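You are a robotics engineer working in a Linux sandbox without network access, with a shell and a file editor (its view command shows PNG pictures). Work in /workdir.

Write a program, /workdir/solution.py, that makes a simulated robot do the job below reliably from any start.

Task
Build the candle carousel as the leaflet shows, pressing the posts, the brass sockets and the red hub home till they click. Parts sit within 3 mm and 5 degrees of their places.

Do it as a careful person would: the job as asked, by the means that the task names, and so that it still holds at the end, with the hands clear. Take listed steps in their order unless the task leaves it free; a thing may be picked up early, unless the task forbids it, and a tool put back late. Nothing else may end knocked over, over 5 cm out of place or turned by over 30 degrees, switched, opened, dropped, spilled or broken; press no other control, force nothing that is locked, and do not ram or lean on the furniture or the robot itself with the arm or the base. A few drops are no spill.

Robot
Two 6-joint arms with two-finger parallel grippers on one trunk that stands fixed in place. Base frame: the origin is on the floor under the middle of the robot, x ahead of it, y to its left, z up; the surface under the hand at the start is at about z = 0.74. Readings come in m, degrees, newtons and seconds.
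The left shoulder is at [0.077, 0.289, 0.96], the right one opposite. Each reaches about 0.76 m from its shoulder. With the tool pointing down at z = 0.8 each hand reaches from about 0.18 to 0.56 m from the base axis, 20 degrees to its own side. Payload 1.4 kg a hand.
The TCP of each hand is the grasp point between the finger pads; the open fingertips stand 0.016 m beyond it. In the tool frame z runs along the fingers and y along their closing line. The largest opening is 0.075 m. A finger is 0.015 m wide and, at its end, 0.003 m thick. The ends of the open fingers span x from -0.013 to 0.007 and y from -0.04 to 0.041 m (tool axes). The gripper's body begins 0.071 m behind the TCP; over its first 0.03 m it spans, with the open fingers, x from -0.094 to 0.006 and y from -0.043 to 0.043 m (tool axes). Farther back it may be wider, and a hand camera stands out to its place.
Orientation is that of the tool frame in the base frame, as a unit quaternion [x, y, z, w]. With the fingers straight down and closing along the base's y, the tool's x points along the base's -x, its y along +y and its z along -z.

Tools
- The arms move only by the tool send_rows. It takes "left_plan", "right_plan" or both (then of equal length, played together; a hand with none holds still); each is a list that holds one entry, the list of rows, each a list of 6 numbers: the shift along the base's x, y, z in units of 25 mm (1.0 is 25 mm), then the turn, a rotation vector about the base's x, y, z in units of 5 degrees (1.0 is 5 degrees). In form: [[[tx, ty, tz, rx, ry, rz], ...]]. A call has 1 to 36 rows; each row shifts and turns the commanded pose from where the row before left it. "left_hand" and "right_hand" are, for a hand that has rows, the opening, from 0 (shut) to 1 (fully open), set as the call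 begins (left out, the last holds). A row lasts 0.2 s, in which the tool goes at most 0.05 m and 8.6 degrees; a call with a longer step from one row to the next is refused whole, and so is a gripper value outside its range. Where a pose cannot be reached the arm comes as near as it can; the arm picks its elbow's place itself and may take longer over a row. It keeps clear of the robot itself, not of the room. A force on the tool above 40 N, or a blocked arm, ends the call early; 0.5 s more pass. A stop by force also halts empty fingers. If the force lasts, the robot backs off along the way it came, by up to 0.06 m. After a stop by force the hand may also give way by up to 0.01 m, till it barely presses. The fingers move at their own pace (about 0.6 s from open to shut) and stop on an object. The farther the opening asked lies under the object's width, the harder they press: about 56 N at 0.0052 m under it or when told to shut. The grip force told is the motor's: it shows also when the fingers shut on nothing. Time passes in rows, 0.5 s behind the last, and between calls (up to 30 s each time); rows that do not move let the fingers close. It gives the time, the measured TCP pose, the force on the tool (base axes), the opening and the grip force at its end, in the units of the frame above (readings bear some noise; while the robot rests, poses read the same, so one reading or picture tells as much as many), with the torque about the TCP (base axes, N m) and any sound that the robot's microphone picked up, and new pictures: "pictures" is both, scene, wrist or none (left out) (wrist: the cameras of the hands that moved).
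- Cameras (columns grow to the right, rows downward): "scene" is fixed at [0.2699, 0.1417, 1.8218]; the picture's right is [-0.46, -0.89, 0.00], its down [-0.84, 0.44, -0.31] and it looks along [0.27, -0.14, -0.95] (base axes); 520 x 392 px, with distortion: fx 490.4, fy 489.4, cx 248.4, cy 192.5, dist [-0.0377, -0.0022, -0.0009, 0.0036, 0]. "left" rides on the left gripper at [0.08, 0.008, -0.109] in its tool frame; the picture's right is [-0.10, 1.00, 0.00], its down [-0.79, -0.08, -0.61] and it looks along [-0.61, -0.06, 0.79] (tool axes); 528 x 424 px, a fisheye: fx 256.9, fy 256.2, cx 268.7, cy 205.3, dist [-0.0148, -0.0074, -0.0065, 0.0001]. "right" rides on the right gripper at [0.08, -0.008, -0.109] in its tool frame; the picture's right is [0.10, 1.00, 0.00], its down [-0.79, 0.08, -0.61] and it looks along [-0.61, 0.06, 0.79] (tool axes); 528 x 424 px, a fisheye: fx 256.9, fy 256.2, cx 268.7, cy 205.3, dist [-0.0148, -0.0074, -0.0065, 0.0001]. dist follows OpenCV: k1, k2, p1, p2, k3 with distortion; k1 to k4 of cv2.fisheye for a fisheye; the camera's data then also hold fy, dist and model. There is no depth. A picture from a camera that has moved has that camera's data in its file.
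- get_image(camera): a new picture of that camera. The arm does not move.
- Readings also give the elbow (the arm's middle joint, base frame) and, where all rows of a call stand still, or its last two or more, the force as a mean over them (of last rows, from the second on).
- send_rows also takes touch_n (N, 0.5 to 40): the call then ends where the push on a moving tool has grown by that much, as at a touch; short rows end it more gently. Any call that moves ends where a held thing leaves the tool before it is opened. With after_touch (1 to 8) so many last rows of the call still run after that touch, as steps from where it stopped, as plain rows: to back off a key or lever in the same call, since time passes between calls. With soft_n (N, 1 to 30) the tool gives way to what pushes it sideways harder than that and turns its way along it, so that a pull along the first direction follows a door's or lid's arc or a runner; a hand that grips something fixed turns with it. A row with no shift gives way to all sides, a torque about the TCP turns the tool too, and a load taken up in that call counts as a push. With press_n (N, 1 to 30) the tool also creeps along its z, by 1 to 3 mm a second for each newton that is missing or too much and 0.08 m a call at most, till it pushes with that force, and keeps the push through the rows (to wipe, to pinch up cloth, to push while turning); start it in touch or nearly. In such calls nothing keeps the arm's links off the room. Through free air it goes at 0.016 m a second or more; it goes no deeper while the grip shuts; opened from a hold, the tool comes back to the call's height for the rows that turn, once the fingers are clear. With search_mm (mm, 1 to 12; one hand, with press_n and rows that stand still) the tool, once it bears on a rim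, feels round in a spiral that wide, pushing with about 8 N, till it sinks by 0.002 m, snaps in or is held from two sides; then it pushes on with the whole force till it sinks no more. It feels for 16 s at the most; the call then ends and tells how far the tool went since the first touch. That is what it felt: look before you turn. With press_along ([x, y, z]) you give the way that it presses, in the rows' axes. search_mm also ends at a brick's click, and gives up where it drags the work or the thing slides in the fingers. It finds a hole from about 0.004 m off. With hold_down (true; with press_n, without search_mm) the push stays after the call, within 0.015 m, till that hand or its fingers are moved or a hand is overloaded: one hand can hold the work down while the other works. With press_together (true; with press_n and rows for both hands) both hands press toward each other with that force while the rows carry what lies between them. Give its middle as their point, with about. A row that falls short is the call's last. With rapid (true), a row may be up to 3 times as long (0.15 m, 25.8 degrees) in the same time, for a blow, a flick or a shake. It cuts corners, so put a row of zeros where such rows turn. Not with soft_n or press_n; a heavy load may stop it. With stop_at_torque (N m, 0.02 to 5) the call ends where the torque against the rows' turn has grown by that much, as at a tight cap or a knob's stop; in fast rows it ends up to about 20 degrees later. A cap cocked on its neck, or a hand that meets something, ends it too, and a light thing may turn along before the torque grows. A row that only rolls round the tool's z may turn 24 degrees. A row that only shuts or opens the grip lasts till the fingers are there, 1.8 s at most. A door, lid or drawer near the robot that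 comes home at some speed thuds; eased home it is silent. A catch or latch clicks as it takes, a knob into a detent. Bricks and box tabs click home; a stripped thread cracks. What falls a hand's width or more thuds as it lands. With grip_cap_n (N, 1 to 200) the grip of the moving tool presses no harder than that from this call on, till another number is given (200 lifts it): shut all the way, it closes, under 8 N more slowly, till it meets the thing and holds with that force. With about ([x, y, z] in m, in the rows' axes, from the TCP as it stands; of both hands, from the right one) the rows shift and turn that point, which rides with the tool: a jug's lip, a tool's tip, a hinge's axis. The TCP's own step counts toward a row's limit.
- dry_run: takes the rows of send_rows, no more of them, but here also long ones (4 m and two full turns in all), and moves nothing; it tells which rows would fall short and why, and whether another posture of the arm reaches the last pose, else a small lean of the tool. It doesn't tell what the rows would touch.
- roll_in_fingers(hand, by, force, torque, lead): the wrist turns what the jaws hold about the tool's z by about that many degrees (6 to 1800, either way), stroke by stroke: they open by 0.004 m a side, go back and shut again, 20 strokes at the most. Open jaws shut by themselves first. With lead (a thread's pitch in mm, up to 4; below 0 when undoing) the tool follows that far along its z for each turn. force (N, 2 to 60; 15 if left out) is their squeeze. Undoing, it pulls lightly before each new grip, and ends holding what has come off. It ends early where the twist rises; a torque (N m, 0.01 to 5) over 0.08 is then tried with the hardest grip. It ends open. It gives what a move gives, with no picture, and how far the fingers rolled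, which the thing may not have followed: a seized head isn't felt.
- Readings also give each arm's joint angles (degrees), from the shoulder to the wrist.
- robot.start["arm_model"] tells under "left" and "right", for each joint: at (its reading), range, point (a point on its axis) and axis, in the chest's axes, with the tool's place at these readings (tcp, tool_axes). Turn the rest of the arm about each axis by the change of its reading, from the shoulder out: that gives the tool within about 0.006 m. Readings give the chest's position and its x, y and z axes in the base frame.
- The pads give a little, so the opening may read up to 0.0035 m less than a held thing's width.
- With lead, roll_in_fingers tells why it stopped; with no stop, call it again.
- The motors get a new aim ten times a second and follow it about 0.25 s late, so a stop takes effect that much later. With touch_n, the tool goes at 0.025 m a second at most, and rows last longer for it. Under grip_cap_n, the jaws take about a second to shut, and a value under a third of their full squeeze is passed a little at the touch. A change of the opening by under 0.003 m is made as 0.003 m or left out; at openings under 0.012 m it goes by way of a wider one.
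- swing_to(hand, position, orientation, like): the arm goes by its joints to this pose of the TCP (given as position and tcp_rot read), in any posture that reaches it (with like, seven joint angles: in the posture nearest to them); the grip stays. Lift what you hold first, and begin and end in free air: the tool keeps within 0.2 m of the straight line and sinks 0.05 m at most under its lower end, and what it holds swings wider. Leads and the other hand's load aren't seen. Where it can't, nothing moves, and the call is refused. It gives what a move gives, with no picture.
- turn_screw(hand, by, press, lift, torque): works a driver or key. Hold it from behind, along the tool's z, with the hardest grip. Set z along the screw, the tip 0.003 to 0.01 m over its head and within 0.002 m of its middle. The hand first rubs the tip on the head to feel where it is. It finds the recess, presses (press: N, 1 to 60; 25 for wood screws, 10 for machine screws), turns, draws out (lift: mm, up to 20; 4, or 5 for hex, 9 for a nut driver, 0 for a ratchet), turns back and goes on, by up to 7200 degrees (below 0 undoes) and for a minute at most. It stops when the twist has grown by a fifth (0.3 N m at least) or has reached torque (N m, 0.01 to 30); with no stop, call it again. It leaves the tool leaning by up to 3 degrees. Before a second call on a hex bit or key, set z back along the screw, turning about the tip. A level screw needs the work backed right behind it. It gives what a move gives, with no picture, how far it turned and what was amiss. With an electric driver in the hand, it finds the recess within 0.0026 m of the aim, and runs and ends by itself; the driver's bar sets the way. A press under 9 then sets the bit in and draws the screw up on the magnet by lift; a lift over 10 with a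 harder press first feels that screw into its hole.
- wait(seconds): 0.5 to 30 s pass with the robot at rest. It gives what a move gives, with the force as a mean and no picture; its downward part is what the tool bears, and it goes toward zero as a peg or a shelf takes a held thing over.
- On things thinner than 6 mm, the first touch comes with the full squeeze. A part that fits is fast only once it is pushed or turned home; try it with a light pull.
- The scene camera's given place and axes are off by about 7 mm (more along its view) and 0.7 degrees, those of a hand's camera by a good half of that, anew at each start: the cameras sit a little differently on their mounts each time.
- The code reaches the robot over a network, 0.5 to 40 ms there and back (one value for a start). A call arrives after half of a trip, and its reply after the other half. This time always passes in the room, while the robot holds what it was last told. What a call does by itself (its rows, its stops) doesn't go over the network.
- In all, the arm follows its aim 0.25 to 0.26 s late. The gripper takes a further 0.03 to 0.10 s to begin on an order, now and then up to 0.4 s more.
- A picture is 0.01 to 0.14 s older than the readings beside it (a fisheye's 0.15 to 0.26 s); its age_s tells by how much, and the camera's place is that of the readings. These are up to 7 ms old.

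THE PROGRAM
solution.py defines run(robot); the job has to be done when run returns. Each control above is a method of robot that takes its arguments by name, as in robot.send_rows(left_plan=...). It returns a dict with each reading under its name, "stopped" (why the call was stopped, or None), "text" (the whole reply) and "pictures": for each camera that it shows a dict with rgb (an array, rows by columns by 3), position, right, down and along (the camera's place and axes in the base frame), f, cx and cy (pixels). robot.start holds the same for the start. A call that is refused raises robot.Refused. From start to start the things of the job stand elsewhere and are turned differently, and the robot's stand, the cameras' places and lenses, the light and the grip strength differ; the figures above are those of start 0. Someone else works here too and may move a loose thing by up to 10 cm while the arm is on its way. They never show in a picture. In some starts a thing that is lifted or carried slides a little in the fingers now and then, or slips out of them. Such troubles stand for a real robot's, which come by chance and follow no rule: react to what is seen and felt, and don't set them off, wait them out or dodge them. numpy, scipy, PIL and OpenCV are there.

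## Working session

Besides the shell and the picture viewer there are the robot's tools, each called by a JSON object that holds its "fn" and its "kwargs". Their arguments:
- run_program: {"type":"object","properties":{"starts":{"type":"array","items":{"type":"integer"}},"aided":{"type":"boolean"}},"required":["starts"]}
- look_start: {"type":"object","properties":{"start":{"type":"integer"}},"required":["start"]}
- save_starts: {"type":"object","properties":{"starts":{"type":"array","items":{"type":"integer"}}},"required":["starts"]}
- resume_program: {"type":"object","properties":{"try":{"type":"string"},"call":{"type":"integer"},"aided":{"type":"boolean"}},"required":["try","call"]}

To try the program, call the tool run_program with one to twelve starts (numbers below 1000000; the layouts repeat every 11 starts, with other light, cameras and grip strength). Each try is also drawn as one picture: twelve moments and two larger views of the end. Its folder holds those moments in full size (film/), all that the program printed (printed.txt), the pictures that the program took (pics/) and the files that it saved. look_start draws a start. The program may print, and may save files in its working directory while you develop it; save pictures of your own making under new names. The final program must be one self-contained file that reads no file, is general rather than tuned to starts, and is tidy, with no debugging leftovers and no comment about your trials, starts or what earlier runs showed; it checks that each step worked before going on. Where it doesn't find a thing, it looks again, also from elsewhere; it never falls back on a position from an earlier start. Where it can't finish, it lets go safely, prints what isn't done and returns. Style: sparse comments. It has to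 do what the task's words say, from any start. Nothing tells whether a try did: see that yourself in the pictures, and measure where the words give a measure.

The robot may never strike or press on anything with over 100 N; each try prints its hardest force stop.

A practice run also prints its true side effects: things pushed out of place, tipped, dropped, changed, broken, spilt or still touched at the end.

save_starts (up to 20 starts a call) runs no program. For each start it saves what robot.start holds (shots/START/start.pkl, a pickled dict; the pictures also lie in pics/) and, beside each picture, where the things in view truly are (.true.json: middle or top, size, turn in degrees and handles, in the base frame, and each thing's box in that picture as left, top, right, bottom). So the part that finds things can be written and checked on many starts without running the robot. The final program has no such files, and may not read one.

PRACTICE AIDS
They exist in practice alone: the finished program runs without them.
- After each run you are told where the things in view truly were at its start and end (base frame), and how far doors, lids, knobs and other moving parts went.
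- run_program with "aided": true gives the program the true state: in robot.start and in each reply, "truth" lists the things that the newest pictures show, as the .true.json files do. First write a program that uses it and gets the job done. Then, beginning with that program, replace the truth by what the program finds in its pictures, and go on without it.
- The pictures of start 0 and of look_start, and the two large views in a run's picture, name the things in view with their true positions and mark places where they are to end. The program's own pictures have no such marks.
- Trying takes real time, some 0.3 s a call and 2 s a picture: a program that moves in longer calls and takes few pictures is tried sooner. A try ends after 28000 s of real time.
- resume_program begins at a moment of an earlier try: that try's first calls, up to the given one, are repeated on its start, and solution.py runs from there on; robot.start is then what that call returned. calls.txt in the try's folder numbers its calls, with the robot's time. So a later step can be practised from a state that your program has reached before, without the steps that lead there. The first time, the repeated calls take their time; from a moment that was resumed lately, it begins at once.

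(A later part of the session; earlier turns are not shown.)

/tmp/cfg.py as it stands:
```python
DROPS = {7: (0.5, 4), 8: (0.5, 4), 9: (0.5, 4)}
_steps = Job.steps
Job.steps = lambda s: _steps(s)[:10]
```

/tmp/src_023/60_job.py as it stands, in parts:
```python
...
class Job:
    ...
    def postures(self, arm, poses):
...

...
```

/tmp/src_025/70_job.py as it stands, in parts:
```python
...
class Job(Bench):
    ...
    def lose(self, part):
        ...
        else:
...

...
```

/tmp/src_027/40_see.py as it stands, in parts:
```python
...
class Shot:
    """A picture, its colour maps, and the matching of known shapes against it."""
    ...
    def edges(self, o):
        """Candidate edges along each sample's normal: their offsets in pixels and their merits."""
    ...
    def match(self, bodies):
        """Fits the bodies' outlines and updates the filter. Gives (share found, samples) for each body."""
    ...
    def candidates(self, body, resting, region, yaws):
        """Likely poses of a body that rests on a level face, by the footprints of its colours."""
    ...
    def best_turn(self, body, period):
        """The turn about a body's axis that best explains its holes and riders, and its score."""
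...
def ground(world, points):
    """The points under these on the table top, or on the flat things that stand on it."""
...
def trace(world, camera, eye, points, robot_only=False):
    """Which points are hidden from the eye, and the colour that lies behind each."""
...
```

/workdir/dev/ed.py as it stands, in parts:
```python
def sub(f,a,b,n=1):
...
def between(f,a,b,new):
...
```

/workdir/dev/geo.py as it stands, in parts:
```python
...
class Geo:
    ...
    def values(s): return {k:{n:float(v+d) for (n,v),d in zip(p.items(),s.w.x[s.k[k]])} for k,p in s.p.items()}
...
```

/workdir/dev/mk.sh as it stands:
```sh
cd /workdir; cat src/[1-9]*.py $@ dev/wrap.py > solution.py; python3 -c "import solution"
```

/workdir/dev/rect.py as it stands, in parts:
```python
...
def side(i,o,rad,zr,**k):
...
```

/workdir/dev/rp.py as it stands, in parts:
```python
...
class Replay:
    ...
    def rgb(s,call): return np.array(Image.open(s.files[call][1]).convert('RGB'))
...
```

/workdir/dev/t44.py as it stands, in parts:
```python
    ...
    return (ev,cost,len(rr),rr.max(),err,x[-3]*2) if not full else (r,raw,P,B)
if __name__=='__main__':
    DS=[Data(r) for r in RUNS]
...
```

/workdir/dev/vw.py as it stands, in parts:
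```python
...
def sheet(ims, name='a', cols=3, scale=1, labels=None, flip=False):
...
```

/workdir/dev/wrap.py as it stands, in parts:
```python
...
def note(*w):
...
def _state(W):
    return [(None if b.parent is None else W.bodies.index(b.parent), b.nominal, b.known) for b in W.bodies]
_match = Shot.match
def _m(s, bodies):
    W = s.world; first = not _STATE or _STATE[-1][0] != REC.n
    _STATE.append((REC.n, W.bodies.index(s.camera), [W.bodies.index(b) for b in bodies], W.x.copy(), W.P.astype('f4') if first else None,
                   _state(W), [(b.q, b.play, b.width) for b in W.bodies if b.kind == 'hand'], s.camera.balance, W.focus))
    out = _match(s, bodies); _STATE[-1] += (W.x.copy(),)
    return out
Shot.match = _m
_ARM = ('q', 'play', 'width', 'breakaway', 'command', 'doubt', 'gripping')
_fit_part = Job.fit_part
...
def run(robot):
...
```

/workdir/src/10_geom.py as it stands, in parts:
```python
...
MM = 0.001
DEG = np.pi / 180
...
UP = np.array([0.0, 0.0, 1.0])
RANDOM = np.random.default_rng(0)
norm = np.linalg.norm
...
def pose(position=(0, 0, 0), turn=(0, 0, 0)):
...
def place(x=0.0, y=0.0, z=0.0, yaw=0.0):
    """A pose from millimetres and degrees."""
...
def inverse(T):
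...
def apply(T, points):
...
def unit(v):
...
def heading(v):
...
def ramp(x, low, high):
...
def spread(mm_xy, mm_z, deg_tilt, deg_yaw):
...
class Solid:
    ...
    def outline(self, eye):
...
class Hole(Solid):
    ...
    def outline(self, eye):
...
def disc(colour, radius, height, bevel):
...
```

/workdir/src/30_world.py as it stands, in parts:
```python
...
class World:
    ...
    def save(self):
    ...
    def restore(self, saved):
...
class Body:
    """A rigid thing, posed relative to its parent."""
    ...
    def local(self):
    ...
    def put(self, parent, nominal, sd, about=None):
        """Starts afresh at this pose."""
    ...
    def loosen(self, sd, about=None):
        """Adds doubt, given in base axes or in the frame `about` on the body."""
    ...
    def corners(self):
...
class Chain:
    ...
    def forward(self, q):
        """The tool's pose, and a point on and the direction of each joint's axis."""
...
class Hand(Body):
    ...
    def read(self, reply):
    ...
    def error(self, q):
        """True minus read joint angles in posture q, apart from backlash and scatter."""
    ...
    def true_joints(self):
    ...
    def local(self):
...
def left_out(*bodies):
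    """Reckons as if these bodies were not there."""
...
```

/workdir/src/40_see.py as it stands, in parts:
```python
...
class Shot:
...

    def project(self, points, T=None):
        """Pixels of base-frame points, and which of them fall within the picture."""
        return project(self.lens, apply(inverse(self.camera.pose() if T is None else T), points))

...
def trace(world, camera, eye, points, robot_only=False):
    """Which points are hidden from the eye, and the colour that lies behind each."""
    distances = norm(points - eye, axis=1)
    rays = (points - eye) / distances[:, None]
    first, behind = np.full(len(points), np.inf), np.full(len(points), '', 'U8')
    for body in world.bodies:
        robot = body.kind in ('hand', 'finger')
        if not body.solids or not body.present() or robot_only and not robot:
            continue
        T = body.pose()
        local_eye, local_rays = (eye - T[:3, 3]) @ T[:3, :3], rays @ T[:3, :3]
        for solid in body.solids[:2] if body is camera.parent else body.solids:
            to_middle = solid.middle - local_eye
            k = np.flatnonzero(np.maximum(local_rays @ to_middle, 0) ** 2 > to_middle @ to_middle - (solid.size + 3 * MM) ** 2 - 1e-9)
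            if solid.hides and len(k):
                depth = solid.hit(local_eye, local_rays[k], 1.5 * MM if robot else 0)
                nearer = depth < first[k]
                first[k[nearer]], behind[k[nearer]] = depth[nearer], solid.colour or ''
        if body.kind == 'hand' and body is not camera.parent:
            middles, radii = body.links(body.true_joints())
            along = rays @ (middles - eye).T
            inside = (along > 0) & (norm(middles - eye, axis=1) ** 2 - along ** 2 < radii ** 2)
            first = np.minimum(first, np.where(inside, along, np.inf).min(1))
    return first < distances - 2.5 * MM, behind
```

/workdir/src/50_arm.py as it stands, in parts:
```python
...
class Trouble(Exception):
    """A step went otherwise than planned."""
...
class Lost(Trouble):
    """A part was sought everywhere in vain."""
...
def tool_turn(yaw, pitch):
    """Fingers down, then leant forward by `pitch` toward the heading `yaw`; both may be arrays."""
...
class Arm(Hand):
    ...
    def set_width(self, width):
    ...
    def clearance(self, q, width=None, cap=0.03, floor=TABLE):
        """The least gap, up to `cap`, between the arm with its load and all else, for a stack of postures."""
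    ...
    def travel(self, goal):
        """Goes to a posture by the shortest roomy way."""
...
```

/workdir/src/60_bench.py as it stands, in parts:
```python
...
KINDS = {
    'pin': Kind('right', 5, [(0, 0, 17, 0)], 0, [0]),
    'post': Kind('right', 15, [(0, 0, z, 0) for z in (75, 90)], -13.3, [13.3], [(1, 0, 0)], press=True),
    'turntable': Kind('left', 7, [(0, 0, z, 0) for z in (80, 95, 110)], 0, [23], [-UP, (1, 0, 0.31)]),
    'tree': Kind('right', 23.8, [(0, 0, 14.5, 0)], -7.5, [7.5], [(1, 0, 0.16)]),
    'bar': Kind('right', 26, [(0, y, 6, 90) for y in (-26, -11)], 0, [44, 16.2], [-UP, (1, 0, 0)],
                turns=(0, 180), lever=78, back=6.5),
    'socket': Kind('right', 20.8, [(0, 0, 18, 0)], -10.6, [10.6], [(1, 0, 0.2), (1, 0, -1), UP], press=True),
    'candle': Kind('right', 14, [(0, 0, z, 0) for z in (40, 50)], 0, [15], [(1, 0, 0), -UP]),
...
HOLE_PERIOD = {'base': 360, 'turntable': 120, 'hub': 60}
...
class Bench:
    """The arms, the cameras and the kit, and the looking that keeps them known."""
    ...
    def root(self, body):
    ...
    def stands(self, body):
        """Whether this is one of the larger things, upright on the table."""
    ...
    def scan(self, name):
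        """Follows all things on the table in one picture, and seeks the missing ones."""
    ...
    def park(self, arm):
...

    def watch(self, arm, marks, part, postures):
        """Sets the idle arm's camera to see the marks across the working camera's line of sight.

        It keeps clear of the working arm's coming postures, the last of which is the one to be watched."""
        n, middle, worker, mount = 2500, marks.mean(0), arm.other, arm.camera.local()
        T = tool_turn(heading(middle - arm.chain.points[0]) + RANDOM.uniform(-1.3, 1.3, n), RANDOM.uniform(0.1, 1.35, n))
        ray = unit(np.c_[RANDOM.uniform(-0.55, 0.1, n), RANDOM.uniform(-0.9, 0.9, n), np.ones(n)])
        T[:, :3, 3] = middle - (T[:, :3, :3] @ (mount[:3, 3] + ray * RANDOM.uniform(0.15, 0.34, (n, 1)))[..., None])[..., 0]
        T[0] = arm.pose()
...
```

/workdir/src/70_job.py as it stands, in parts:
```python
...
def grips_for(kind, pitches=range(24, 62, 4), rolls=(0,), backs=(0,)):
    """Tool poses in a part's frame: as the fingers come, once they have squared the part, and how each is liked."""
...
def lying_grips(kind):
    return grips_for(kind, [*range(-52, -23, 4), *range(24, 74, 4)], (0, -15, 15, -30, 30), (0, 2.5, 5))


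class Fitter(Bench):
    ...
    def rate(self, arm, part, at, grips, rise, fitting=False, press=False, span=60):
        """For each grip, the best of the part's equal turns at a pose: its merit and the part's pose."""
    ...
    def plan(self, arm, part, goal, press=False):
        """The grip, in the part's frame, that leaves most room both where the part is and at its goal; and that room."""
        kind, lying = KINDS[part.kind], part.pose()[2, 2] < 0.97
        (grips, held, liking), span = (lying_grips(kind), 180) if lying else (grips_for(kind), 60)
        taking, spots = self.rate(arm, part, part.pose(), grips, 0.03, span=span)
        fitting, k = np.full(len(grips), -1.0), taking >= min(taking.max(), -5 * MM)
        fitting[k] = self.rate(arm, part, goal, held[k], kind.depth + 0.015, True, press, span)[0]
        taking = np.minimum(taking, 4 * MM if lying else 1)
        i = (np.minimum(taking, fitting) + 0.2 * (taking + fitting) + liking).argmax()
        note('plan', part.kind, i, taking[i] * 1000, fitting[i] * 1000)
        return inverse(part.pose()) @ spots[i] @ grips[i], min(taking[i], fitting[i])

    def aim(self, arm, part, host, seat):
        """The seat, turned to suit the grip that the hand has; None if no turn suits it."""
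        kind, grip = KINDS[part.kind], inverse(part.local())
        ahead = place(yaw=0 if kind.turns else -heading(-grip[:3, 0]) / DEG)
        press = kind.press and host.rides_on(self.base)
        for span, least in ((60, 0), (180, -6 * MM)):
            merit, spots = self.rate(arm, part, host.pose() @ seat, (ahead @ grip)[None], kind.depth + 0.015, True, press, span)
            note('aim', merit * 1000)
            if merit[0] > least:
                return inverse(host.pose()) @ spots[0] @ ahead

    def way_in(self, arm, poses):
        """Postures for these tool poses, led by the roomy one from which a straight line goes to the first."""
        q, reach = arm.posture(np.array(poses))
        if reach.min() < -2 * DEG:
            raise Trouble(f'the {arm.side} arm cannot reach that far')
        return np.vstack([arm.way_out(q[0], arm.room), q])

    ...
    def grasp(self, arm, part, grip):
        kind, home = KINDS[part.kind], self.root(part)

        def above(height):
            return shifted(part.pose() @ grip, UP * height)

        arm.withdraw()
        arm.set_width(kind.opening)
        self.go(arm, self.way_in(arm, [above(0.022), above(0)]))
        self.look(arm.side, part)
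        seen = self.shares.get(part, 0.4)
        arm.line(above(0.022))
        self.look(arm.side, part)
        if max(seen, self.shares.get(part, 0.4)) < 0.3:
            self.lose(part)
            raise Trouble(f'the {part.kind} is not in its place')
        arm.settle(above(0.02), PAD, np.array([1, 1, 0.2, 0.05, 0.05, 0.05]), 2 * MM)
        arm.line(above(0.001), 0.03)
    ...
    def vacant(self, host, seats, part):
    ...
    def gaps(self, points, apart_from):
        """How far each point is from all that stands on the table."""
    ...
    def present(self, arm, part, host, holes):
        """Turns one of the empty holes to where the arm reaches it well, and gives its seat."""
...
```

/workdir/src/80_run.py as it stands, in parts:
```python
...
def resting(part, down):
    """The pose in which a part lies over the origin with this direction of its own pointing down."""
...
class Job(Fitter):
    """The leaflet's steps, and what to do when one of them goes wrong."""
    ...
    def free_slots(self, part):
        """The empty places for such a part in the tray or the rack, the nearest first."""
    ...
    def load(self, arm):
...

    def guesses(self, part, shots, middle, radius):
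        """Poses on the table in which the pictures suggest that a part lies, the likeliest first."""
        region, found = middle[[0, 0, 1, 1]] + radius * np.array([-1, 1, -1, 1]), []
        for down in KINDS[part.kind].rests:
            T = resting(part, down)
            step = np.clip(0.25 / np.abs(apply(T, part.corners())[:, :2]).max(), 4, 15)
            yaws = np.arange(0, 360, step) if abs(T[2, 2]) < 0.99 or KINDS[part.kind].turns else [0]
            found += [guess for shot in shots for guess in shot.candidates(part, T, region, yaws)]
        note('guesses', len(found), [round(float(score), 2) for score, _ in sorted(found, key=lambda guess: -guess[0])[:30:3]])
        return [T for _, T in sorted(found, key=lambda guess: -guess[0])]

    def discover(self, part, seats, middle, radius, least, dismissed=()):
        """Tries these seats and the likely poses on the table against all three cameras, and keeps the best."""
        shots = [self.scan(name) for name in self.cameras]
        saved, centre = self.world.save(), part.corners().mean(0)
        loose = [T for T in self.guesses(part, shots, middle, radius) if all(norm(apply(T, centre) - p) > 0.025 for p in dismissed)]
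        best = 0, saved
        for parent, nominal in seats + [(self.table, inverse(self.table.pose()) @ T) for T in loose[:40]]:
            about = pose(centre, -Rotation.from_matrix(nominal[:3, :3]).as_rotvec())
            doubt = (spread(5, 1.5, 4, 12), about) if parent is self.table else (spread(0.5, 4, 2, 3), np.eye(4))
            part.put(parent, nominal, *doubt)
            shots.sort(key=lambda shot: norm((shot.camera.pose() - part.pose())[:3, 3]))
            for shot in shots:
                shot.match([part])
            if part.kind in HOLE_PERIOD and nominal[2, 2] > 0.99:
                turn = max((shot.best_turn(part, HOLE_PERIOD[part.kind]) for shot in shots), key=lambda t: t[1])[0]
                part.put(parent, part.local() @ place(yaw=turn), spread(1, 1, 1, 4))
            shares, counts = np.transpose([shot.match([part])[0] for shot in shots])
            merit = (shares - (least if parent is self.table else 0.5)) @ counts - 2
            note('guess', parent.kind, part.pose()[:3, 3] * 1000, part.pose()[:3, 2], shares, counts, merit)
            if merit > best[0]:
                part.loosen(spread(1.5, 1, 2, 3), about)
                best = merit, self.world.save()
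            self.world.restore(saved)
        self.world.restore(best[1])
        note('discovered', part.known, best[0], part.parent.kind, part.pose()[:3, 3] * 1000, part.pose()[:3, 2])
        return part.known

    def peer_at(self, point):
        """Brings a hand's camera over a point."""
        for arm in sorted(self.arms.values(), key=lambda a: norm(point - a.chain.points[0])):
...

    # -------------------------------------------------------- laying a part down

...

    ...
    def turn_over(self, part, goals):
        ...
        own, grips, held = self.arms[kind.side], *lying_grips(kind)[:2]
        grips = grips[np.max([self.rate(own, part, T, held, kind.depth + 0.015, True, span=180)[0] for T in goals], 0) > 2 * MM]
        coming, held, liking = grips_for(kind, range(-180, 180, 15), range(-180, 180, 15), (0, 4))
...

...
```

```bash
cd /workdir/dev; cat > /tmp/e3.py <<'E'
from ed import *
between('b',"    def watch(self, arm, marks, part, postures):",None,'''    def outlooks(self, arm, marks, liking, postures, part):
        """Postures in which a hand's camera sees the marks, clear of the other arm's coming postures; and their merits.

        `liking` rates the lines of sight, given their directions and lengths."""
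        n, middle, other, mount = 2500, marks.mean(0), arm.other, arm.camera.local()
        T = tool_turn(heading(middle - arm.chain.points[0]) + RANDOM.uniform(-1.3, 1.3, n), RANDOM.uniform(-0.1, 1.35, n))
        ray = unit(np.c_[RANDOM.uniform(-0.55, 0.1, n), RANDOM.uniform(-0.9, 0.9, n), np.ones(n)])
        T[:, :3, 3] = middle - (T[:, :3, :3] @ (mount[:3, 3] + ray * RANDOM.uniform(0.15, 0.34, (n, 1)))[..., None])[..., 0]
        T[0] = arm.pose()
        eyes = (T @ mount)[:, :3, 3]
        uv, seen = project(self.robot.start['pictures'][arm.side], apply(inverse(T @ mount), marks))
        merit = liking(unit(middle - eyes), norm(middle - eyes, axis=1)) * seen.all(1)
        merit *= ramp(norm(uv.mean(1) - [265, 190], axis=1), 330, 120) * ramp(uv[..., 1].min(1), 20, 70)
        merit[0] *= 1.25
        order = np.argsort(-merit)[:1200]
        q, reach = arm.posture(T[order])
        order, q = order[reach > 6 * DEG][:400], q[reach > 6 * DEG][:400]
        merit[order] *= 0.7 + 0.3 * ramp(q[:, 2], 25 * DEG, 45 * DEG)
        now = other.q
        for posture in postures:
            other.q = posture - other.error(posture)
            free = arm.clearance(q, cap=0.04) > np.where(order, 0.036, 0.031) if len(q) else []
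            order, q = order[free], q[free]
        with left_out(arm, part):
            hidden = np.array([trace(self.world, other.camera, eyes[i], marks)[0].mean() for i in order[:60]])
        other.q = now
        return [(value, arm, posture) for value, posture in zip(merit[order[:60]] * (1 - hidden) ** 2, q)]

    def take_outlook(self, outlooks):
        """Moves a hand to the best of these outlooks that it gets to, and gives its arm."""
        for merit, arm, q in sorted(outlooks, key=lambda outlook: -outlook[0])[:3]:
            note('outlook', arm.side, merit, len(outlooks))
            with suppress(NoWay):
                if np.abs(q - arm.true_joints()).max() > 0.5 * DEG:
                    arm.travel(q)
                return arm

    def watch(self, arm, marks, part, postures):
        """Sets the idle arm to see the marks across the working camera's line of sight in the last of its postures."""
        own = unit(marks.mean(0) - (arm.other.chain.forward(postures[-1])[0] @ arm.other.camera.local())[:3, 3])

        def liking(sight, length):
            return norm(np.cross(sight, own), axis=1) / (length + 0.1) * ramp(-sight[:, 2], 0.05, 0.3) * ramp(-sight[:, 2], 0.95, 0.5)

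        watching = self.take_outlook(self.outlooks(arm, marks, liking, postures, part))
        if not watching:
            self.park(arm)
        return watching

    def peer_at(self, point, part, earlier=(), wide=False):
        """Takes a picture of a point with either hand: from above, or else across the earlier pictures' lines of sight."""
        def liking(sight, length):
            across = [ramp(norm(np.cross(sight, unit(point - shot.camera.pose()[:3, 3])), axis=1), 0, 0.85) for shot in earlier]
            slope = np.min(across, 0) * ramp(-sight[:, 2], 0.15, 0.4) if earlier else ramp(-sight[:, 2], 0.3, 1)
            return slope * (ramp(length, 0.1, 0.26) if wide else 1 / length)

        marks = point + np.array([(0, 0, 8), (10, 0, 3), (-10, 0, 3), (0, 10, 3), (0, -10, 3)]) * MM
        arm = self.take_outlook([outlook for arm in self.arms.values() if norm(point - arm.chain.points[0]) < 0.8
                                 for outlook in self.outlooks(arm, marks, liking, [arm.other.true_joints()], part)])
        return [self.scan(arm.side).still()] if arm else []
''')
sub('s',"""    def project(self, points, T=None):
        \"\"\"Pixels""","""    def still(self):
        \"\"\"Fixes the camera where it is, so that the picture can still be used when the arm has moved on.\"\"\"
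        self.camera = Body(self.world, 'still', nominal=self.camera.pose())
        return self

    def project(self, points, T=None):
        \"\"\"Pixels""")
sub('s',"if not body.solids or not body.present() or robot_only and not robot:","if not body.solids or not body.present() or (camera.kind == 'still' if robot else robot_only):")
sub('b',"[(1, 0, 0.2), (1, 0, -1), UP]","[(1, 0, 0.2), (1, 0, -1), UP, -UP]")
sub('j',"return grips_for(kind, [*range(-52, -23, 4), *range(24, 74, 4)], (0,","return grips_for(kind, range(24, 74, 4), (0,")
sub('j',"self.rate(arm, part, goal, held[k], kind.depth + 0.015, True, press, span)[0]","self.rate(arm, part, goal, held[k], kind.depth + 0.015, True, press)[0]")
between('j',"""        for span, least in ((60, 0), (180, -6 * MM)):""","    def way_in","""        merit, spots = self.rate(arm, part, host.pose() @ seat, (ahead @ grip)[None], kind.depth + 0.015, True, press)
        note('aim', merit * 1000, grip[2, 0])
        # The camera has to see the part from the side.
        if merit[0] > -6 * MM and grip[2, 0] < -0.1:
            return inverse(host.pose()) @ spots[0] @ ahead

""")
sub('j',"""        if max(seen, self.shares.get(part, 0.4)) < 0.3:
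""","""        if max(seen, self.shares.get(part, 0.5)) < (0.45 if fallen else 0.3):
""")
sub('j',"""        kind, home = KINDS[part.kind], self.root(part)
""","""        kind, home = KINDS[part.kind], self.root(part)
        fallen = home is part and not self.stands(part)
""")
sub('j',"""            arm.set_width(kind.opening)
            home.loosen(spread(2, 0, 0, 1))
        else:
            raise Trouble(f'the {part.kind} was not gripped')
""","""            arm.set_width(kind.opening)
            home.loosen(spread(2, 0, 0, 1))
            if fallen:
                self.lose(part)
            if fallen or height > 2 * MM:
                raise Trouble(f'the {part.kind} was not gripped')
""")
between('80_run',"    def guesses(self, part, shots, middle, radius):","    # -------------------------------------------------------- laying a part down",'''    def guesses(self, part, shots, middle, radius):
        """Poses on the table in which the pictures suggest that a part lies, the likeliest first."""
        region, found = middle[[0, 0, 1, 1]] + radius * np.array([-1, 1, -1, 1]), []
        for down in KINDS[part.kind].rests:
            T = resting(part, down)
            step = np.clip(0.25 / np.abs(apply(T, part.corners())[:, :2]).max(), 4, 15)
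            yaws = np.arange(0, 360, step) if abs(T[2, 2]) < 0.99 or KINDS[part.kind].turns else [0]
            found += [guess for shot in shots for guess in shot.candidates(part, T, region, yaws)]
        return [T for _, T in sorted(found, key=lambda guess: -guess[0])]

    def weigh(self, part, shots, least):
        """Fits a part to the pictures, one after the other. Tells how much they speak for it."""
        results = []
        for shot in sorted(shots, key=lambda shot: norm((shot.camera.pose() - part.pose())[:3, 3])):
            part.loosen(spread(0.7, 0.7, 0, 0))
            results += shot.match([part])
        shares, counts = np.transpose(results)
        note('guess', part.parent.kind, part.pose()[:3, 3] * 1000, part.pose()[:3, 2], shares, counts)
        apart = self.gaps(apply(part.pose(), part.corners().mean(0)[None]), part)[0] > 0
        return (shares - least) @ np.sqrt(counts) - 0.3 if apart else -np.inf

    def discover(self, part, shots, seats, poses, least):
        """Tries these seats and these poses on the table against the pictures, and keeps the best if it is good enough."""
        saved, centre, tried = self.world.save(), part.corners().mean(0), []
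        for parent, nominal in seats + [(self.table, inverse(self.table.pose()) @ T) for T in poses[:40]]:
            about = pose(centre, -Rotation.from_matrix(nominal[:3, :3]).as_rotvec())
            part.put(parent, nominal, *((spread(5, 2.5, 9, 14), about) if parent is self.table else (spread(0.5, 3, 2, 3), None)))
            tried.append((self.weigh(part, shots, least), parent is not self.table, self.world.save()))
            self.world.restore(saved)
        best = 0, saved
        for _, seated, state in sorted(tried, key=lambda t: -t[0] - 9 * t[1])[:len(seats) + 8]:
            self.world.restore(state)
            if part.kind in HOLE_PERIOD and part.pose()[2, 2] > 0.99:
                turn = max((shot.best_turn(part, HOLE_PERIOD[part.kind]) for shot in shots), key=lambda t: t[1])[0]
                part.put(part.parent, part.local() @ place(yaw=turn), spread(1, 1, 1, 4))
            doubt = spread(1, 1, 3, 3) * (not seated), pose(centre)
            part.loosen(*doubt)
            merit = self.weigh(part, shots, least - 0.06 * seated)
            if merit > best[0]:
                part.loosen(*doubt)
                best = merit, self.world.save()
        self.world.restore(best[1])
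        note('discovered', part.known, best[0], part.parent.kind, part.pose()[:3, 3] * 1000, part.pose()[:3, 2])
        return part.known

    def seek(self, part, host, holes):
        """Looks for a lost part, first from where the hands are, and checks each lead closely from three sides."""
        seats = self.free_slots(part) + [(host, s) for s in self.vacant(host, [place(*hole) for hole in holes], part)]
        last, centre, dismissed = ground(self.world, part.pose()[None, :3, 3])[0], part.corners().mean(0), []
        for i, offset in enumerate([None, (0, 0), (0.08, 0.1), (0.08, -0.1), (-0.08, -0.1), (-0.08, 0.1), (0, 0.24), (0, -0.24)]):
            for arm in self.arms.values() if i > 1 else ():
                self.park(arm)
            shots = self.peer_at(last + [*offset, 0], part, wide=True) if offset else [self.scan(side) for side in self.arms]
            shots.append(self.scan('scene'))
            poses = [T for T in self.guesses(part, shots, last, 0.25 + 0.03 * i)
                     if all(norm(apply(T, centre) - lead) > 0.025 for lead in dismissed)]
            if self.discover(part, shots, seats, poses, 0.45):
                lead, shots, first = apply(part.pose(), centre), [], part.pose()
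                self.lose(part)
                for _ in range(3):
                    shots += self.peer_at(lead, part, shots)
                near = [(holder, seat) for holder, seat in seats if norm(apply(holder.pose() @ seat, centre) - lead) < 0.04]
                if shots and self.discover(part, shots, near, [first] + self.guesses(part, shots[:1], lead, 0.035), 0.52):
                    return
                dismissed.append(lead)
        raise Lost(f'the {part.kind} cannot be found')

''')
sub('80_run',"kind.depth + 0.015, True, span=180)[0] for T in goals","kind.depth + 0.015, True)[0] for T in goals")
E
PYTHONPATH=. python3 /tmp/e3.py; grep -n "def gaps" -A5 ../src/70_job.py; grep -n "INJECT" ../runs/028_start5[45]/notes.txt
```

```text
306:    def gaps(self, points, apart_from):
307-        """How far each point is from all that stands on the table."""
308-        return np.min([s.distance(apply(inverse(b.pose()), points)) for b in self.world.bodies
309-                       if b.present() and b.rides_on(self.table) and not b.rides_on(apart_from) for s in b.solids if s.hides], 0)
310-
311-    # -------------------------------------------------------- turning the work to the hands
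../runs/028_start54/notes.txt:495:447 INJECT socket [558.6 -60.0 771.8] 0.0189
../runs/028_start54/notes.txt:555:505 INJECT socket [534.7 -388.7 990.8] 0
../runs/028_start54/notes.txt:1258:811 INJECT socket [403.3 -168.4 880.2] 0
../runs/028_start55/notes.txt:429:383 INJECT socket [540.2 -74.9 788.5] 0
../runs/028_start55/notes.txt:1590:1017 INJECT socket [485.1 -353.7 868.3] 0
../runs/028_start55/notes.txt:2914:1232 INJECT socket [398.9 -145.4 760.7] 0.0263
```

```bash
cd /workdir/dev; cat > /tmp/e4.py <<'E'
from ed import *
sub('80_run',"apart = self.gaps(apply(","apart = part.parent is not self.table or self.gaps(apply(")
E
PYTHONPATH=. python3 /tmp/e4.py
echo "DROPS = {0: (1.5, 3.5), 1: (1.5, 3.5), 2: (1.5, 3.5)}
_steps = Job.steps
Job.steps = lambda s: _steps(s)[7:10]" > /tmp/cfg.py; sh mk.sh /tmp/cfg.py
```

```text
(no output)
```

{"fn": "run_program", "kwargs": {"starts": [59,60,61], "aided": true}}

```text
start 59: the program ran to its end; ended at 171 s after 77 calls; force stops 0; side effects: none; picture: runs/029_start59/film.png
truly, at the start (base frame, m): carousel base middle [0.471, -0.027, 0.765], turned -90.0 degrees; turntable middle [0.576, 0.164, 0.825], turned -87.0 degrees; fir tree middle [0.565, -0.228, 0.785], turned 0.0 degrees; small candle middle [0.618, -0.352, 0.782], turned 0.0 degrees; fir tree middle [0.565, -0.278, 0.785], turned 0.0 degrees; small candle middle [0.618, -0.402, 0.782], turned 0.0 degrees; fir tree middle [0.566, -0.328, 0.785], turned 0.0 degrees; small candle middle [0.618, -0.452, 0.782], turned 0.0 degrees; cross bar middle [0.402, -0.26, 0.746], turned -110.0 degrees; vane middle [0.397, 0.414, 0.766], turned 5.0 degrees; vane middle [0.401, 0.369, 0.766], turned 5.0 degrees; vane middle [0.405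, 0.324, 0.766], turned 5.0 degrees; vane middle [0.408, 0.279, 0.766], turned 5.0 degrees; vane middle [0.412, 0.235, 0.766], turned 5.0 degrees; vane middle [0.416, 0.19, 0.766], turned 5.0 degrees; turned post middle [0.617, -0.252, 0.828], turned 0.0 degrees
truly, at the end (base frame, m): carousel base middle [0.464, -0.014, 0.765], turned -89.0 degrees; turntable middle [0.576, 0.164, 0.825], turned -87.0 degrees; fir tree middle [0.565, -0.228, 0.785], turned 0.0 degrees; small candle middle [0.618, -0.352, 0.782], turned 0.0 degrees; fir tree middle [0.565, -0.278, 0.785], turned 0.0 degrees; small candle middle [0.618, -0.402, 0.782], turned 0.0 degrees; fir tree middle [0.566, -0.328, 0.785], turned 0.0 degrees; small candle middle [0.618, -0.452, 0.782], turned 0.0 degrees; cross bar middle [0.402, -0.26, 0.746], turned -110.0 degrees; vane middle [0.397, 0.414, 0.766], turned 5.0 degrees; vane middle [0.401, 0.369, 0.766], turned 5.0 degrees; vane middle [0.405, 0.324, 0.766], turned 5.0 degrees; vane middle [0.408, 0.279, 0.766], turned 5.0 degrees; vane middle [0.412, 0.235, 0.766], turned 5.0 degrees; vane middle [0.416, 0.19, 0.766], turned 5.0 degrees; turned post middle [0.617, -0.252, 0.828], turned 0.0 degrees
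_m < weigh < discover < seek < fit_part AttributeError: 'Body' object has no attribute 'balance'
cpu 84 calls 77

start 60: the program ran to its end; ended at 172 s after 77 calls; force stops 0; side effects: none; picture: runs/029_start60/film.png
truly, at the start (base frame, m): carousel base middle [0.499, -0.036, 0.765], turned -95.0 degrees; turntable middle [0.577, 0.193, 0.825], turned -90.0 degrees; fir tree middle [0.539, -0.228, 0.785], turned 2.0 degrees; small candle middle [0.595, -0.351, 0.782], turned 2.0 degrees; fir tree middle [0.541, -0.278, 0.785], turned 2.0 degrees; small candle middle [0.597, -0.401, 0.782], turned 2.0 degrees; fir tree middle [0.542, -0.328, 0.785], turned 2.0 degrees; small candle middle [0.598, -0.451, 0.782], turned 2.0 degrees; cross bar middle [0.397, -0.307, 0.746], turned -71.0 degrees; vane middle [0.455, 0.365, 0.766], turned -28.0 degrees; vane middle [0.434, 0.326, 0.766], turned -28.0 degrees; vane middle [0.413, 0.286, 0.766], turned -28.0 degrees; vane middle [0.392, 0.246, 0.766], turned -28.0 degrees; vane middle [0.371, 0.206, 0.766], turned -28.0 degrees; vane middle [0.349, 0.167, 0.766], turned -28.0 degrees; turned post middle [0.592, -0.251, 0.828], turned 2.0 degrees
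truly, at the end (base frame, m): carousel base middle [0.472, -0.016, 0.765], turned -96.0 degrees; turntable middle [0.577, 0.193, 0.825], turned -90.0 degrees; fir tree middle [0.539, -0.228, 0.785], turned 2.0 degrees; small candle middle [0.595, -0.351, 0.782], turned 2.0 degrees; fir tree middle [0.541, -0.278, 0.785], turned 2.0 degrees; small candle middle [0.597, -0.401, 0.782], turned 2.0 degrees; fir tree middle [0.542, -0.328, 0.785], turned 2.0 degrees; small candle middle [0.598, -0.451, 0.782], turned 2.0 degrees; cross bar middle [0.397, -0.307, 0.746], turned -71.0 degrees; vane middle [0.455, 0.365, 0.766], turned -28.0 degrees; vane middle [0.434, 0.326, 0.766], turned -28.0 degrees; vane middle [0.413, 0.286, 0.766], turned -28.0 degrees; vane middle [0.392, 0.246, 0.766], turned -28.0 degrees; vane middle [0.371, 0.206, 0.766], turned -28.0 degrees; vane middle [0.349, 0.167, 0.766], turned -28.0 degrees; turned post middle [0.592, -0.251, 0.828], turned 2.0 degrees
_m < weigh < discover < seek < fit_part AttributeError: 'Body' object has no attribute 'balance'
cpu 101 calls 77

start 61: the program ran to its end; ended at 152 s after 68 calls; force stops 0; side effects: none; picture: runs/029_start61/film.png
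truly, at the start (base frame, m): carousel base middle [0.464, -0.04, 0.765], turned -84.0 degrees; turntable middle [0.586, 0.194, 0.825], turned -92.0 degrees; fir tree middle [0.517, -0.234, 0.785], turned 8.0 degrees; small candle middle [0.585, -0.351, 0.782], turned 8.0 degrees; fir tree middle [0.523, -0.284, 0.785], turned 8.0 degrees; small candle middle [0.592, -0.401, 0.782], turned 8.0 degrees; fir tree middle [0.53, -0.333, 0.785], turned 8.0 degrees; small candle middle [0.598, -0.45, 0.782], turned 8.0 degrees; cross bar middle [0.397, -0.315, 0.746], turned -78.0 degrees; vane middle [0.388, 0.38, 0.766], turned 6.0 degrees; vane middle [0.393, 0.336, 0.766], turned 6.0 degrees; vane middle [0.398, 0.291, 0.766], turned 6.0 degrees; vane middle [0.403, 0.246, 0.766], turned 6.0 degrees; vane middle [0.409, 0.201, 0.766], turned 6.0 degrees; vane middle [0.414, 0.157, 0.766], turned 6.0 degrees; turned post middle [0.571, -0.252, 0.828], turned 8.0 degrees
truly, at the end (base frame, m): carousel base middle [0.465, -0.023, 0.765], turned -83.0 degrees; turntable middle [0.586, 0.194, 0.825], turned -92.0 degrees; fir tree middle [0.517, -0.234, 0.785], turned 8.0 degrees; small candle middle [0.585, -0.351, 0.782], turned 8.0 degrees; fir tree middle [0.56, -0.268, 0.772], turned -106.0 degrees; small candle middle [0.592, -0.401, 0.782], turned 8.0 degrees; fir tree middle [0.53, -0.333, 0.785], turned 8.0 degrees; small candle middle [0.598, -0.45, 0.782], turned 8.0 degrees; cross bar middle [0.397, -0.315, 0.746], turned -78.0 degrees; vane middle [0.388, 0.38, 0.766], turned 6.0 degrees; vane middle [0.393, 0.336, 0.766], turned 6.0 degrees; vane middle [0.398, 0.291, 0.766], turned 6.0 degrees; vane middle [0.403, 0.246, 0.766], turned 6.0 degrees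; vane middle [0.409, 0.201, 0.766], turned 6.0 degrees; vane middle [0.414, 0.157, 0.766], turned 6.0 degrees; turned post middle [0.572, -0.252, 0.828], turned 9.0 degrees
_m < weigh < discover < seek < fit_part AttributeError: 'Body' object has no attribute 'balance'
cpu 85 calls 68
```

```bash
cd /workdir/dev; python3 - <<'E'
s=open('wrap.py').read()
s=s.replace("def _m(s, bodies):\n","def _m(s, bodies):\n    if _QUIET: return _match(s, bodies)\n")
s=s.replace("_match = Shot.match\n","_match = Shot.match; _QUIET = []; _DISC = []\n")
s=s.replace("_ARM = (","""_shot = Bench.shot
def _sh(job, name):
    shot = _shot(job, name); shot.call, shot.name, shot.gains = REC.n, name, shot.camera.balance; return shot
Bench.shot = _sh
_discover = Job.discover
def _dc(job, part, shots, seats, poses, least):
    W = job.world; ix = W.bodies.index
    rec = dict(n=REC.n, part=ix(part), shots=[(s.call, s.name, s.gains, s.camera.nominal if s.camera.kind == 'still' else None) for s in shots], x=W.x.copy(), P=W.P.copy(),
               bodies=_state(W), hands=[(b.q, b.play, b.width) for b in W.bodies if b.kind == 'hand'], seats=[(ix(h), s) for h, s in seats], poses=poses, least=least)
    _QUIET.append(1)
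    try: return _discover(job, part, shots, seats, poses, least)
    finally: _QUIET.pop(); rec['result'] = (part.known, ix(part.parent), part.local()); _DISC.append(rec)
Job.discover = _dc
_ARM = (""",1)
s=s.replace("ck=_CK)","ck=_CK, disc=_DISC)")
open('wrap.py','w').write(s)
E
cat > v4.py <<'E'
# v4.py RUN [which|close] [redo]: the discoveries, drawn
from rp import *
def setup(r,d):
    W=r.job.world; del W.bodies[r.nb:]; W.x,W.P=d['x'].copy(),d['P'].copy()
    for b,(p,nom,kn) in zip(W.bodies,d['bodies']): b.parent=None if p is None else W.bodies[p]; b.nominal=nom; b.known=kn
    for h,(q,play,w) in zip([b for b in W.bodies if b.kind=='hand'],d['hands']): h.q,h.play,h.width=q,play,w; h.fingers[0].nominal=pose((0,-w/2,0)); h.fingers[1].nominal=pose((0,w/2,0))
    shots=[]
    for call,name,gains,still in d['shots']:
        cam=r.job.cameras[name]; cam.balance=gains; s=Shot(cam,dict(r.L[call][2]['pictures'][name],rgb=r.rgb(call))); s.call=call
        if still is not None: s.camera=Body(W,'still',nominal=still)
        shots.append(s)
    return W.bodies[d['part']],shots,[(W.bodies[h],s) for h,s in d['seats']]
def crop(shot,part,px=220):
    c=apply(part.pose(),part.corners().mean(0)); uv=np.round(shot.project(c[None])[0][0]).astype(int); uv=np.clip(uv,0,[shot.width-1,shot.height-1])
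    half=int(np.clip(0.8*np.ptp(part.corners(),axis=0).max()/norm(c-shot.camera.pose()[:3,3])*shot.lens['f']+8,20,150)); sc=px/2/half
    im=cv2.resize(np.pad(shot.lens['rgb'],((half,half),(half,half),(0,0)))[uv[1]:uv[1]+2*half,uv[0]:uv[0]+2*half],(px,px),interpolation=cv2.INTER_CUBIC)
    o=shot.outline([part],2.0)
    if o is not None:
        off,m=shot.edges(o); w=(m*np.exp(-0.5*(off/1.2)**2)).sum(0)
        for u,a,pl in zip(o['uv'],w,o['plain']): cv2.circle(im,tuple(int(v) for v in np.round((u-uv+half+0.5)*sc-0.5)),1,(0,255,255) if a>0.08 else (0,0,255) if pl else (255,0,255),-1)
    return im
def discs(prefix):
    for f in sorted(glob.glob(f'/workdir/runs/{prefix}*/disc.pkl')):
        r=Replay(f.split('/')[-2]); r.nb=len(r.job.world.bodies)
        for d in pickle.load(open(f,'rb')): yield r,d
if __name__=='__main__':
    ims=[];lab=[]; which=sys.argv[2] if len(sys.argv)>2 else 'close'
    for r,d in discs(sys.argv[1]):
        if (which=='close' and d['least']>0.46) or str(d['n']) in which.split(','):
            part,shots,seats=setup(r,d); kn,p,T=d['result']
            if len(sys.argv)>3: r.job.discover(part,shots,seats,d['poses'],d['least']); kn=part.known
            else: part.put(r.job.world.bodies[p],T,np.zeros(6))
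            part.known=True
            for i in range(3): ims.append(crop(shots[i],part) if i<len(shots) else np.zeros((220,220,3),np.uint8)); lab.append('%s %d %s'%(r.run[-2:],shots[min(i,len(shots)-1)].call,'' if kn else 'NO'))
    sheet(ims[:36],cols=6,flip=True,labels=lab[:36]); print(len(ims)//3)
E
sh mk.sh /tmp/cfg.py
```

```text
(no output)
```

{"fn": "run_program", "kwargs": {"starts": [59,60,61], "aided": true}}

```text
start 59: the program ran to its end; ended at 1046 s after 470 calls; force stops 0; side effects: none; picture: runs/030_start59/film.png
truly, at the start (base frame, m): carousel base middle [0.471, -0.027, 0.765], turned -90.0 degrees; turntable middle [0.576, 0.164, 0.825], turned -87.0 degrees; fir tree middle [0.565, -0.228, 0.785], turned 0.0 degrees; small candle middle [0.618, -0.352, 0.782], turned 0.0 degrees; fir tree middle [0.565, -0.278, 0.785], turned 0.0 degrees; small candle middle [0.618, -0.402, 0.782], turned 0.0 degrees; fir tree middle [0.566, -0.328, 0.785], turned 0.0 degrees; small candle middle [0.618, -0.452, 0.782], turned 0.0 degrees; cross bar middle [0.402, -0.26, 0.746], turned -110.0 degrees; vane middle [0.397, 0.414, 0.766], turned 5.0 degrees; vane middle [0.401, 0.369, 0.766], turned 5.0 degrees; vane middle [0.405, 0.324, 0.766], turned 5.0 degrees; vane middle [0.408, 0.279, 0.766], turned 5.0 degrees; vane middle [0.412, 0.235, 0.766], turned 5.0 degrees; vane middle [0.416, 0.19, 0.766], turned 5.0 degrees; turned post middle [0.617, -0.252, 0.828], turned 0.0 degrees
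truly, at the end (base frame, m): carousel base middle [0.462, -0.022, 0.765], turned -91.0 degrees; turntable middle [0.576, 0.164, 0.825], turned -87.0 degrees; fir tree middle [0.565, -0.228, 0.785], turned 0.0 degrees; small candle middle [0.618, -0.352, 0.782], turned 0.0 degrees; fir tree middle [0.565, -0.278, 0.785], turned 0.0 degrees; small candle middle [0.618, -0.402, 0.782], turned 0.0 degrees; fir tree middle [0.565, -0.328, 0.785], turned 0.0 degrees; small candle middle [0.618, -0.452, 0.782], turned 0.0 degrees; cross bar middle [0.402, -0.26, 0.746], turned -110.0 degrees; vane middle [0.397, 0.414, 0.766], turned 5.0 degrees; vane middle [0.401, 0.369, 0.766], turned 5.0 degrees; vane middle [0.405, 0.324, 0.766], turned 5.0 degrees; vane middle [0.408, 0.279, 0.766], turned 5.0 degrees; vane middle [0.412, 0.235, 0.766], turned 5.0 degrees; vane middle [0.416, 0.19, 0.766], turned 5.0 degrees; turned post middle [0.617, -0.252, 0.828], turned 0.0 degrees
The carousel is built.
cpu 468 calls 470

start 60: the program ran to its end; ended at 1780 s after 1186 calls; force stops 0; side effects: none; picture: runs/030_start60/film.png
truly, at the start (base frame, m): carousel base middle [0.499, -0.036, 0.765], turned -95.0 degrees; turntable middle [0.577, 0.193, 0.825], turned -90.0 degrees; fir tree middle [0.539, -0.228, 0.785], turned 2.0 degrees; small candle middle [0.595, -0.351, 0.782], turned 2.0 degrees; fir tree middle [0.541, -0.278, 0.785], turned 2.0 degrees; small candle middle [0.597, -0.401, 0.782], turned 2.0 degrees; fir tree middle [0.542, -0.328, 0.785], turned 2.0 degrees; small candle middle [0.598, -0.451, 0.782], turned 2.0 degrees; cross bar middle [0.397, -0.307, 0.746], turned -71.0 degrees; vane middle [0.455, 0.365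, 0.766], turned -28.0 degrees; vane middle [0.434, 0.326, 0.766], turned -28.0 degrees; vane middle [0.413, 0.286, 0.766], turned -28.0 degrees; vane middle [0.392, 0.246, 0.766], turned -28.0 degrees; vane middle [0.371, 0.206, 0.766], turned -28.0 degrees; vane middle [0.349, 0.167, 0.766], turned -28.0 degrees; turned post middle [0.592, -0.251, 0.828], turned 2.0 degrees
truly, at the end (base frame, m): carousel base middle [0.47, -0.019, 0.765], turned -93.0 degrees; turntable middle [0.577, 0.193, 0.825], turned -90.0 degrees; fir tree middle [0.539, -0.228, 0.785], turned 2.0 degrees; small candle middle [0.595, -0.351, 0.782], turned 2.0 degrees; fir tree middle [0.561, -0.238, 0.773], turned -36.0 degrees; small candle middle [0.597, -0.401, 0.782], turned 2.0 degrees; fir tree middle [0.542, -0.328, 0.785], turned 2.0 degrees; small candle middle [0.598, -0.451, 0.782], turned 2.0 degrees; cross bar middle [0.397, -0.307, 0.746], turned -71.0 degrees; vane middle [0.455, 0.365, 0.766], turned -28.0 degrees; vane middle [0.434, 0.326, 0.766], turned -28.0 degrees; vane middle [0.413, 0.286, 0.766], turned -28.0 degrees; vane middle [0.392, 0.246, 0.766], turned -28.0 degrees; vane middle [0.371, 0.206, 0.766], turned -28.0 degrees; vane middle [0.349, 0.167, 0.766], turned -28.0 degrees; turned post middle [0.592, -0.251, 0.828], turned 2.0 degrees
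FAILED (1,) the socket does not go in
FAILED (2,) the socket does not go in
The carousel is built.
cpu 589 calls 1186

start 61: the program ran to its end; ended at 1469 s after 534 calls; force stops 0; side effects: none; picture: runs/030_start61/film.png
truly, at the start (base frame, m): carousel base middle [0.464, -0.04, 0.765], turned -84.0 degrees; turntable middle [0.586, 0.194, 0.825], turned -92.0 degrees; fir tree middle [0.517, -0.234, 0.785], turned 8.0 degrees; small candle middle [0.585, -0.351, 0.782], turned 8.0 degrees; fir tree middle [0.523, -0.284, 0.785], turned 8.0 degrees; small candle middle [0.592, -0.401, 0.782], turned 8.0 degrees; fir tree middle [0.53, -0.333, 0.785], turned 8.0 degrees; small candle middle [0.598, -0.45, 0.782], turned 8.0 degrees; cross bar middle [0.397, -0.315, 0.746], turned -78.0 degrees; vane middle [0.388, 0.38, 0.766], turned 6.0 degrees; vane middle [0.393, 0.336, 0.766], turned 6.0 degrees; vane middle [0.398, 0.291, 0.766], turned 6.0 degrees; vane middle [0.403, 0.246, 0.766], turned 6.0 degrees; vane middle [0.409, 0.201, 0.766], turned 6.0 degrees; vane middle [0.414, 0.157, 0.766], turned 6.0 degrees; turned post middle [0.571, -0.252, 0.828], turned 8.0 degrees
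truly, at the end (base frame, m): carousel base middle [0.465, -0.022, 0.765], turned -82.0 degrees; turntable middle [0.586, 0.194, 0.825], turned -92.0 degrees; fir tree middle [0.517, -0.234, 0.785], turned 8.0 degrees; small candle middle [0.585, -0.351, 0.782], turned 8.0 degrees; fir tree middle [0.524, -0.284, 0.785], turned 8.0 degrees; small candle middle [0.592, -0.401, 0.782], turned 8.0 degrees; fir tree middle [0.563, -0.36, 0.773], turned 48.0 degrees; small candle middle [0.598, -0.45, 0.782], turned 8.0 degrees; cross bar middle [0.403, -0.299, 0.746], turned -74.0 degrees; vane middle [0.388, 0.38, 0.766], turned 6.0 degrees; vane middle [0.393, 0.336, 0.766], turned 6.0 degrees; vane middle [0.398, 0.291, 0.766], turned 6.0 degrees; vane middle [0.403, 0.246, 0.766], turned 6.0 degrees; vane middle [0.409, 0.201, 0.766], turned 6.0 degrees; vane middle [0.414, 0.157, 0.766], turned 6.0 degrees; turned post middle [0.571, -0.252, 0.828], turned 8.0 degrees
The carousel is built.
cpu 920 calls 534
```

```bash
cd /workdir/dev; export OMP_NUM_THREADS=1; for s in 59 60 61; do echo == $s; grep -E "INJECT|TROUBLE|FAILED|discovered|turn over|placed sock|width|plan " ../runs/030_start$s/notes.txt | grep -v "injected" | cut -c1-110 | head -45; done; python3 v4.py 030
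```

```text
== 59
26 width 0.0054
32 plan socket 2 9.87 10.9
47 width 0.0189
58 INJECT socket [559.1 -18.3 789.5] 0
68 discovered True 5.71 table [554.8 -25.2 770.2] [-0.12 -0.50 0.86]
74 discovered True 6.32 table [555.0 -24.8 769.9] [-0.12 -0.52 0.84]
74 plan socket 6 4 10.9
95 width 0.0192
127 TROUBLE the socket does not go home
207 placed socket [0.3 0.0 0.8 1.8 1.1 0.0] 0.771 [550.6 -28.1 764.5]
207 plan socket 0 11.3 11.2
220 width 0.0192
229 INJECT socket [539.3 -363.4 920.5] 0
239 discovered True 1.6 table [522.2 -387.8 752.7] [-0.94 -0.28 -0.18]
245 discovered True 4.61 table [521.8 -386.7 754.7] [-0.92 -0.28 -0.26]
245 plan socket 3 -1e+03 11.1
245 plan socket 0 10.2 11.2
245 plan socket 3 -1e+03 9.97
245 plan socket 0 10.8 11.2
245 plan socket 4 -1e+03 13
245 turn over right 4.51 28 4 0.00327
269 width 0.0192
270 TROUBLE stopped in row 8 (right hand): the held thing left the tool; the commanded pose is now the measure
281 discovered True 3.67 table [513.7 -388.2 749.2] [-0.70 -0.26 0.66]
287 discovered True 5.15 table [512.7 -388.7 749.9] [-0.71 -0.25 0.66]
287 plan socket 3 4 11
301 width 0.0192
322 placed socket [-0.1 0.3 1.1 -0.1 -1.6 -0.0] 0.834 [410.9 49.7 765.6]
322 plan socket 0 11.3 11.2
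338 width 0.0192
349 INJECT socket [409.6 -96.7 792.2] 0
359 discovered True 3.84 table [399.7 -96.5 774.0] [-0.53 0.54 0.66]
366 discovered True 7.51 table [400.6 -93.9 772.4] [-0.59 0.22 0.78]
366 plan socket 3 4 11.1
386 width 0.0189
389 TROUBLE the left arm fell short: the arm would meet the other arm
396 TROUBLE the left arm fell short: the arm would meet the other arm
403 TROUBLE the left arm fell short: the arm would meet the other arm
411 TROUBLE the left arm fell short: the arm would meet the other arm
418 TROUBLE the left arm fell short: the arm would meet the other arm
462 placed socket [-0.37 0.45 1.42 -0.54 -0.86 0.00] 0.817 [406.6 -97.5 766.8]
== 60
29 width 0.0054
35 plan socket 2 9.68 10.5
47 width 0.019
58 INJECT socket [557.1 -23.3 780.5] 0
69 discovered True 2.99 table [557.5 -22.4 769.6] [0.61 0.14 0.78]
74 discovered True 3.52 table [558.6 -22.3 769.7] [0.60 0.12 0.79]
74 plan socket 32 4 7.43
92 width 0.0191
112 placed socket [-0.03 0.32 0.50 0.39 -1.16 0.00] 0.872 [555.3 -24.8 763.0]
112 plan socket 0 11.1 11.2
125 width 0.0193
134 INJECT socket [531.2 -251.0 881.6] 0
144 discovered True 2.17 table [503.6 -383.6 747.1] [0.56 -0.55 0.61]
151 discovered True 5.57 table [503.9 -383.4 748.9] [0.55 -0.53 0.65]
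151 plan socket 23 4 14.6
165 width 0.019
249 TROUBLE the socket does not go in
315 TROUBLE the socket does not go in
399 TROUBLE the socket does not go in
466 TROUBLE the socket does not go in
561 TROUBLE the socket does not go in
637 TROUBLE the socket does not go in
637 FAILED [1] the socket does not go in
639 plan socket 0 11.2 11.2
652 width 0.0191
663 INJECT socket [411.9 -87.8 787.8] 0
674 discovered True 4.25 table [420.7 40.4 771.6] [-0.13 0.71 0.70]
681 discovered True 6.02 table [421.0 40.9 771.4] [-0.13 0.75 0.65]
681 plan socket 16 4 12.4
705 width 0.019
788 TROUBLE the socket does not go in
858 TROUBLE the socket does not go in
937 TROUBLE the socket does not go in
1013 TROUBLE the socket does not go in
1090 TROUBLE the socket does not go in
1177 TROUBLE the socket does not go in
1177 FAILED [2] the socket does not go in
== 61
28 width 0.0053
34 plan socket 1 9.81 10.4
49 width 0.019
58 INJECT socket [499.7 -298.3 1014.9] 0
68 discovered False 0 table [499.8 -298.3 1015.5] [0.09 0.01 1.00]
71 discovered True 1.68 table [420.4 -287.6 748.3] [-0.05 0.06 1.00]
79 discovered True 5.61 table [421.6 -288.7 758.4] [-0.02 0.02 -1.00]
79 plan socket 5 -1e+03 15.7
79 plan socket 1 9.75 10.7
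79 plan socket 3 -1e+03 9.7
79 turn over right -2 28 4 2.94
99 width 0.0265
113 discovered True 2.47 table [335.7 -154.2 752.8] [0.55 -0.83 -0.11]
119 discovered True 4.53 table [336.2 -154.2 754.3] [0.53 -0.81 -0.23]
119 plan socket 32 0.161 6.4
119 plan socket 1 9.75 10.7
119 plan socket 32 0.161 4.53
137 width 0
139 TROUBLE the socket was not gripped
148 discovered True 3.08 table [323.4 -160.3 752.9] [0.68 -0.72 -0.12]
156 discovered True 4.93 table [324.0 -160.2 753.4] [0.59 -0.79 -0.20]
156 plan socket 32 4 6.13
177 width 0
179 TROUBLE the socket was not gripped
188 discovered True 3.01 table [316.3 -158.5 753.3] [0.53 -0.81 -0.25]
193 discovered True 5.03 table [317.5 -159.4 753.0] [0.52 -0.82 -0.25]
193 plan socket 32 -2.23 6.16
193 plan socket 1 9.74 10.7
193 plan socket 32 -2.23 4.8
193 turn over right 5.13 27 4 0.000817
212 width 0.019
225 discovered True 4.21 table [314.0 -147.0 749.2] [0.46 0.59 0.67]
231 discovered True 5.2 table [314.0 -146.7 749.7] [0.45 0.60 0.66]
231 plan socket 5 4 15.7
245 width 0.0193
274 placed socket [0.26 -0.07 1.07 0.51 -0.06 0.00] 0.838 [556.3 -12.9 764.6]
274 plan socket 1 11.1 11.1
289 width 0.019
298 INJECT socket [517.1 -281.6 885.6] 0
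308 discovered True 0.196 table [540.2 -475.4 768.6] [0.60 -0.43 0.67]
317 discovered False 0 table [540.2 -475.4 768.7] [0.60 -0.43 0.67]
320 discovered True 1.2 table [489.2 -318.2 752.2] [-0.91 0.34 -0.22]
327 discovered True 2.93 table [490.0 -318.5 752.5] [-0.90 0.36 -0.24]
327 plan socket 3 -1e+03 11.1
327 plan socket 0 10 11.2
17
```

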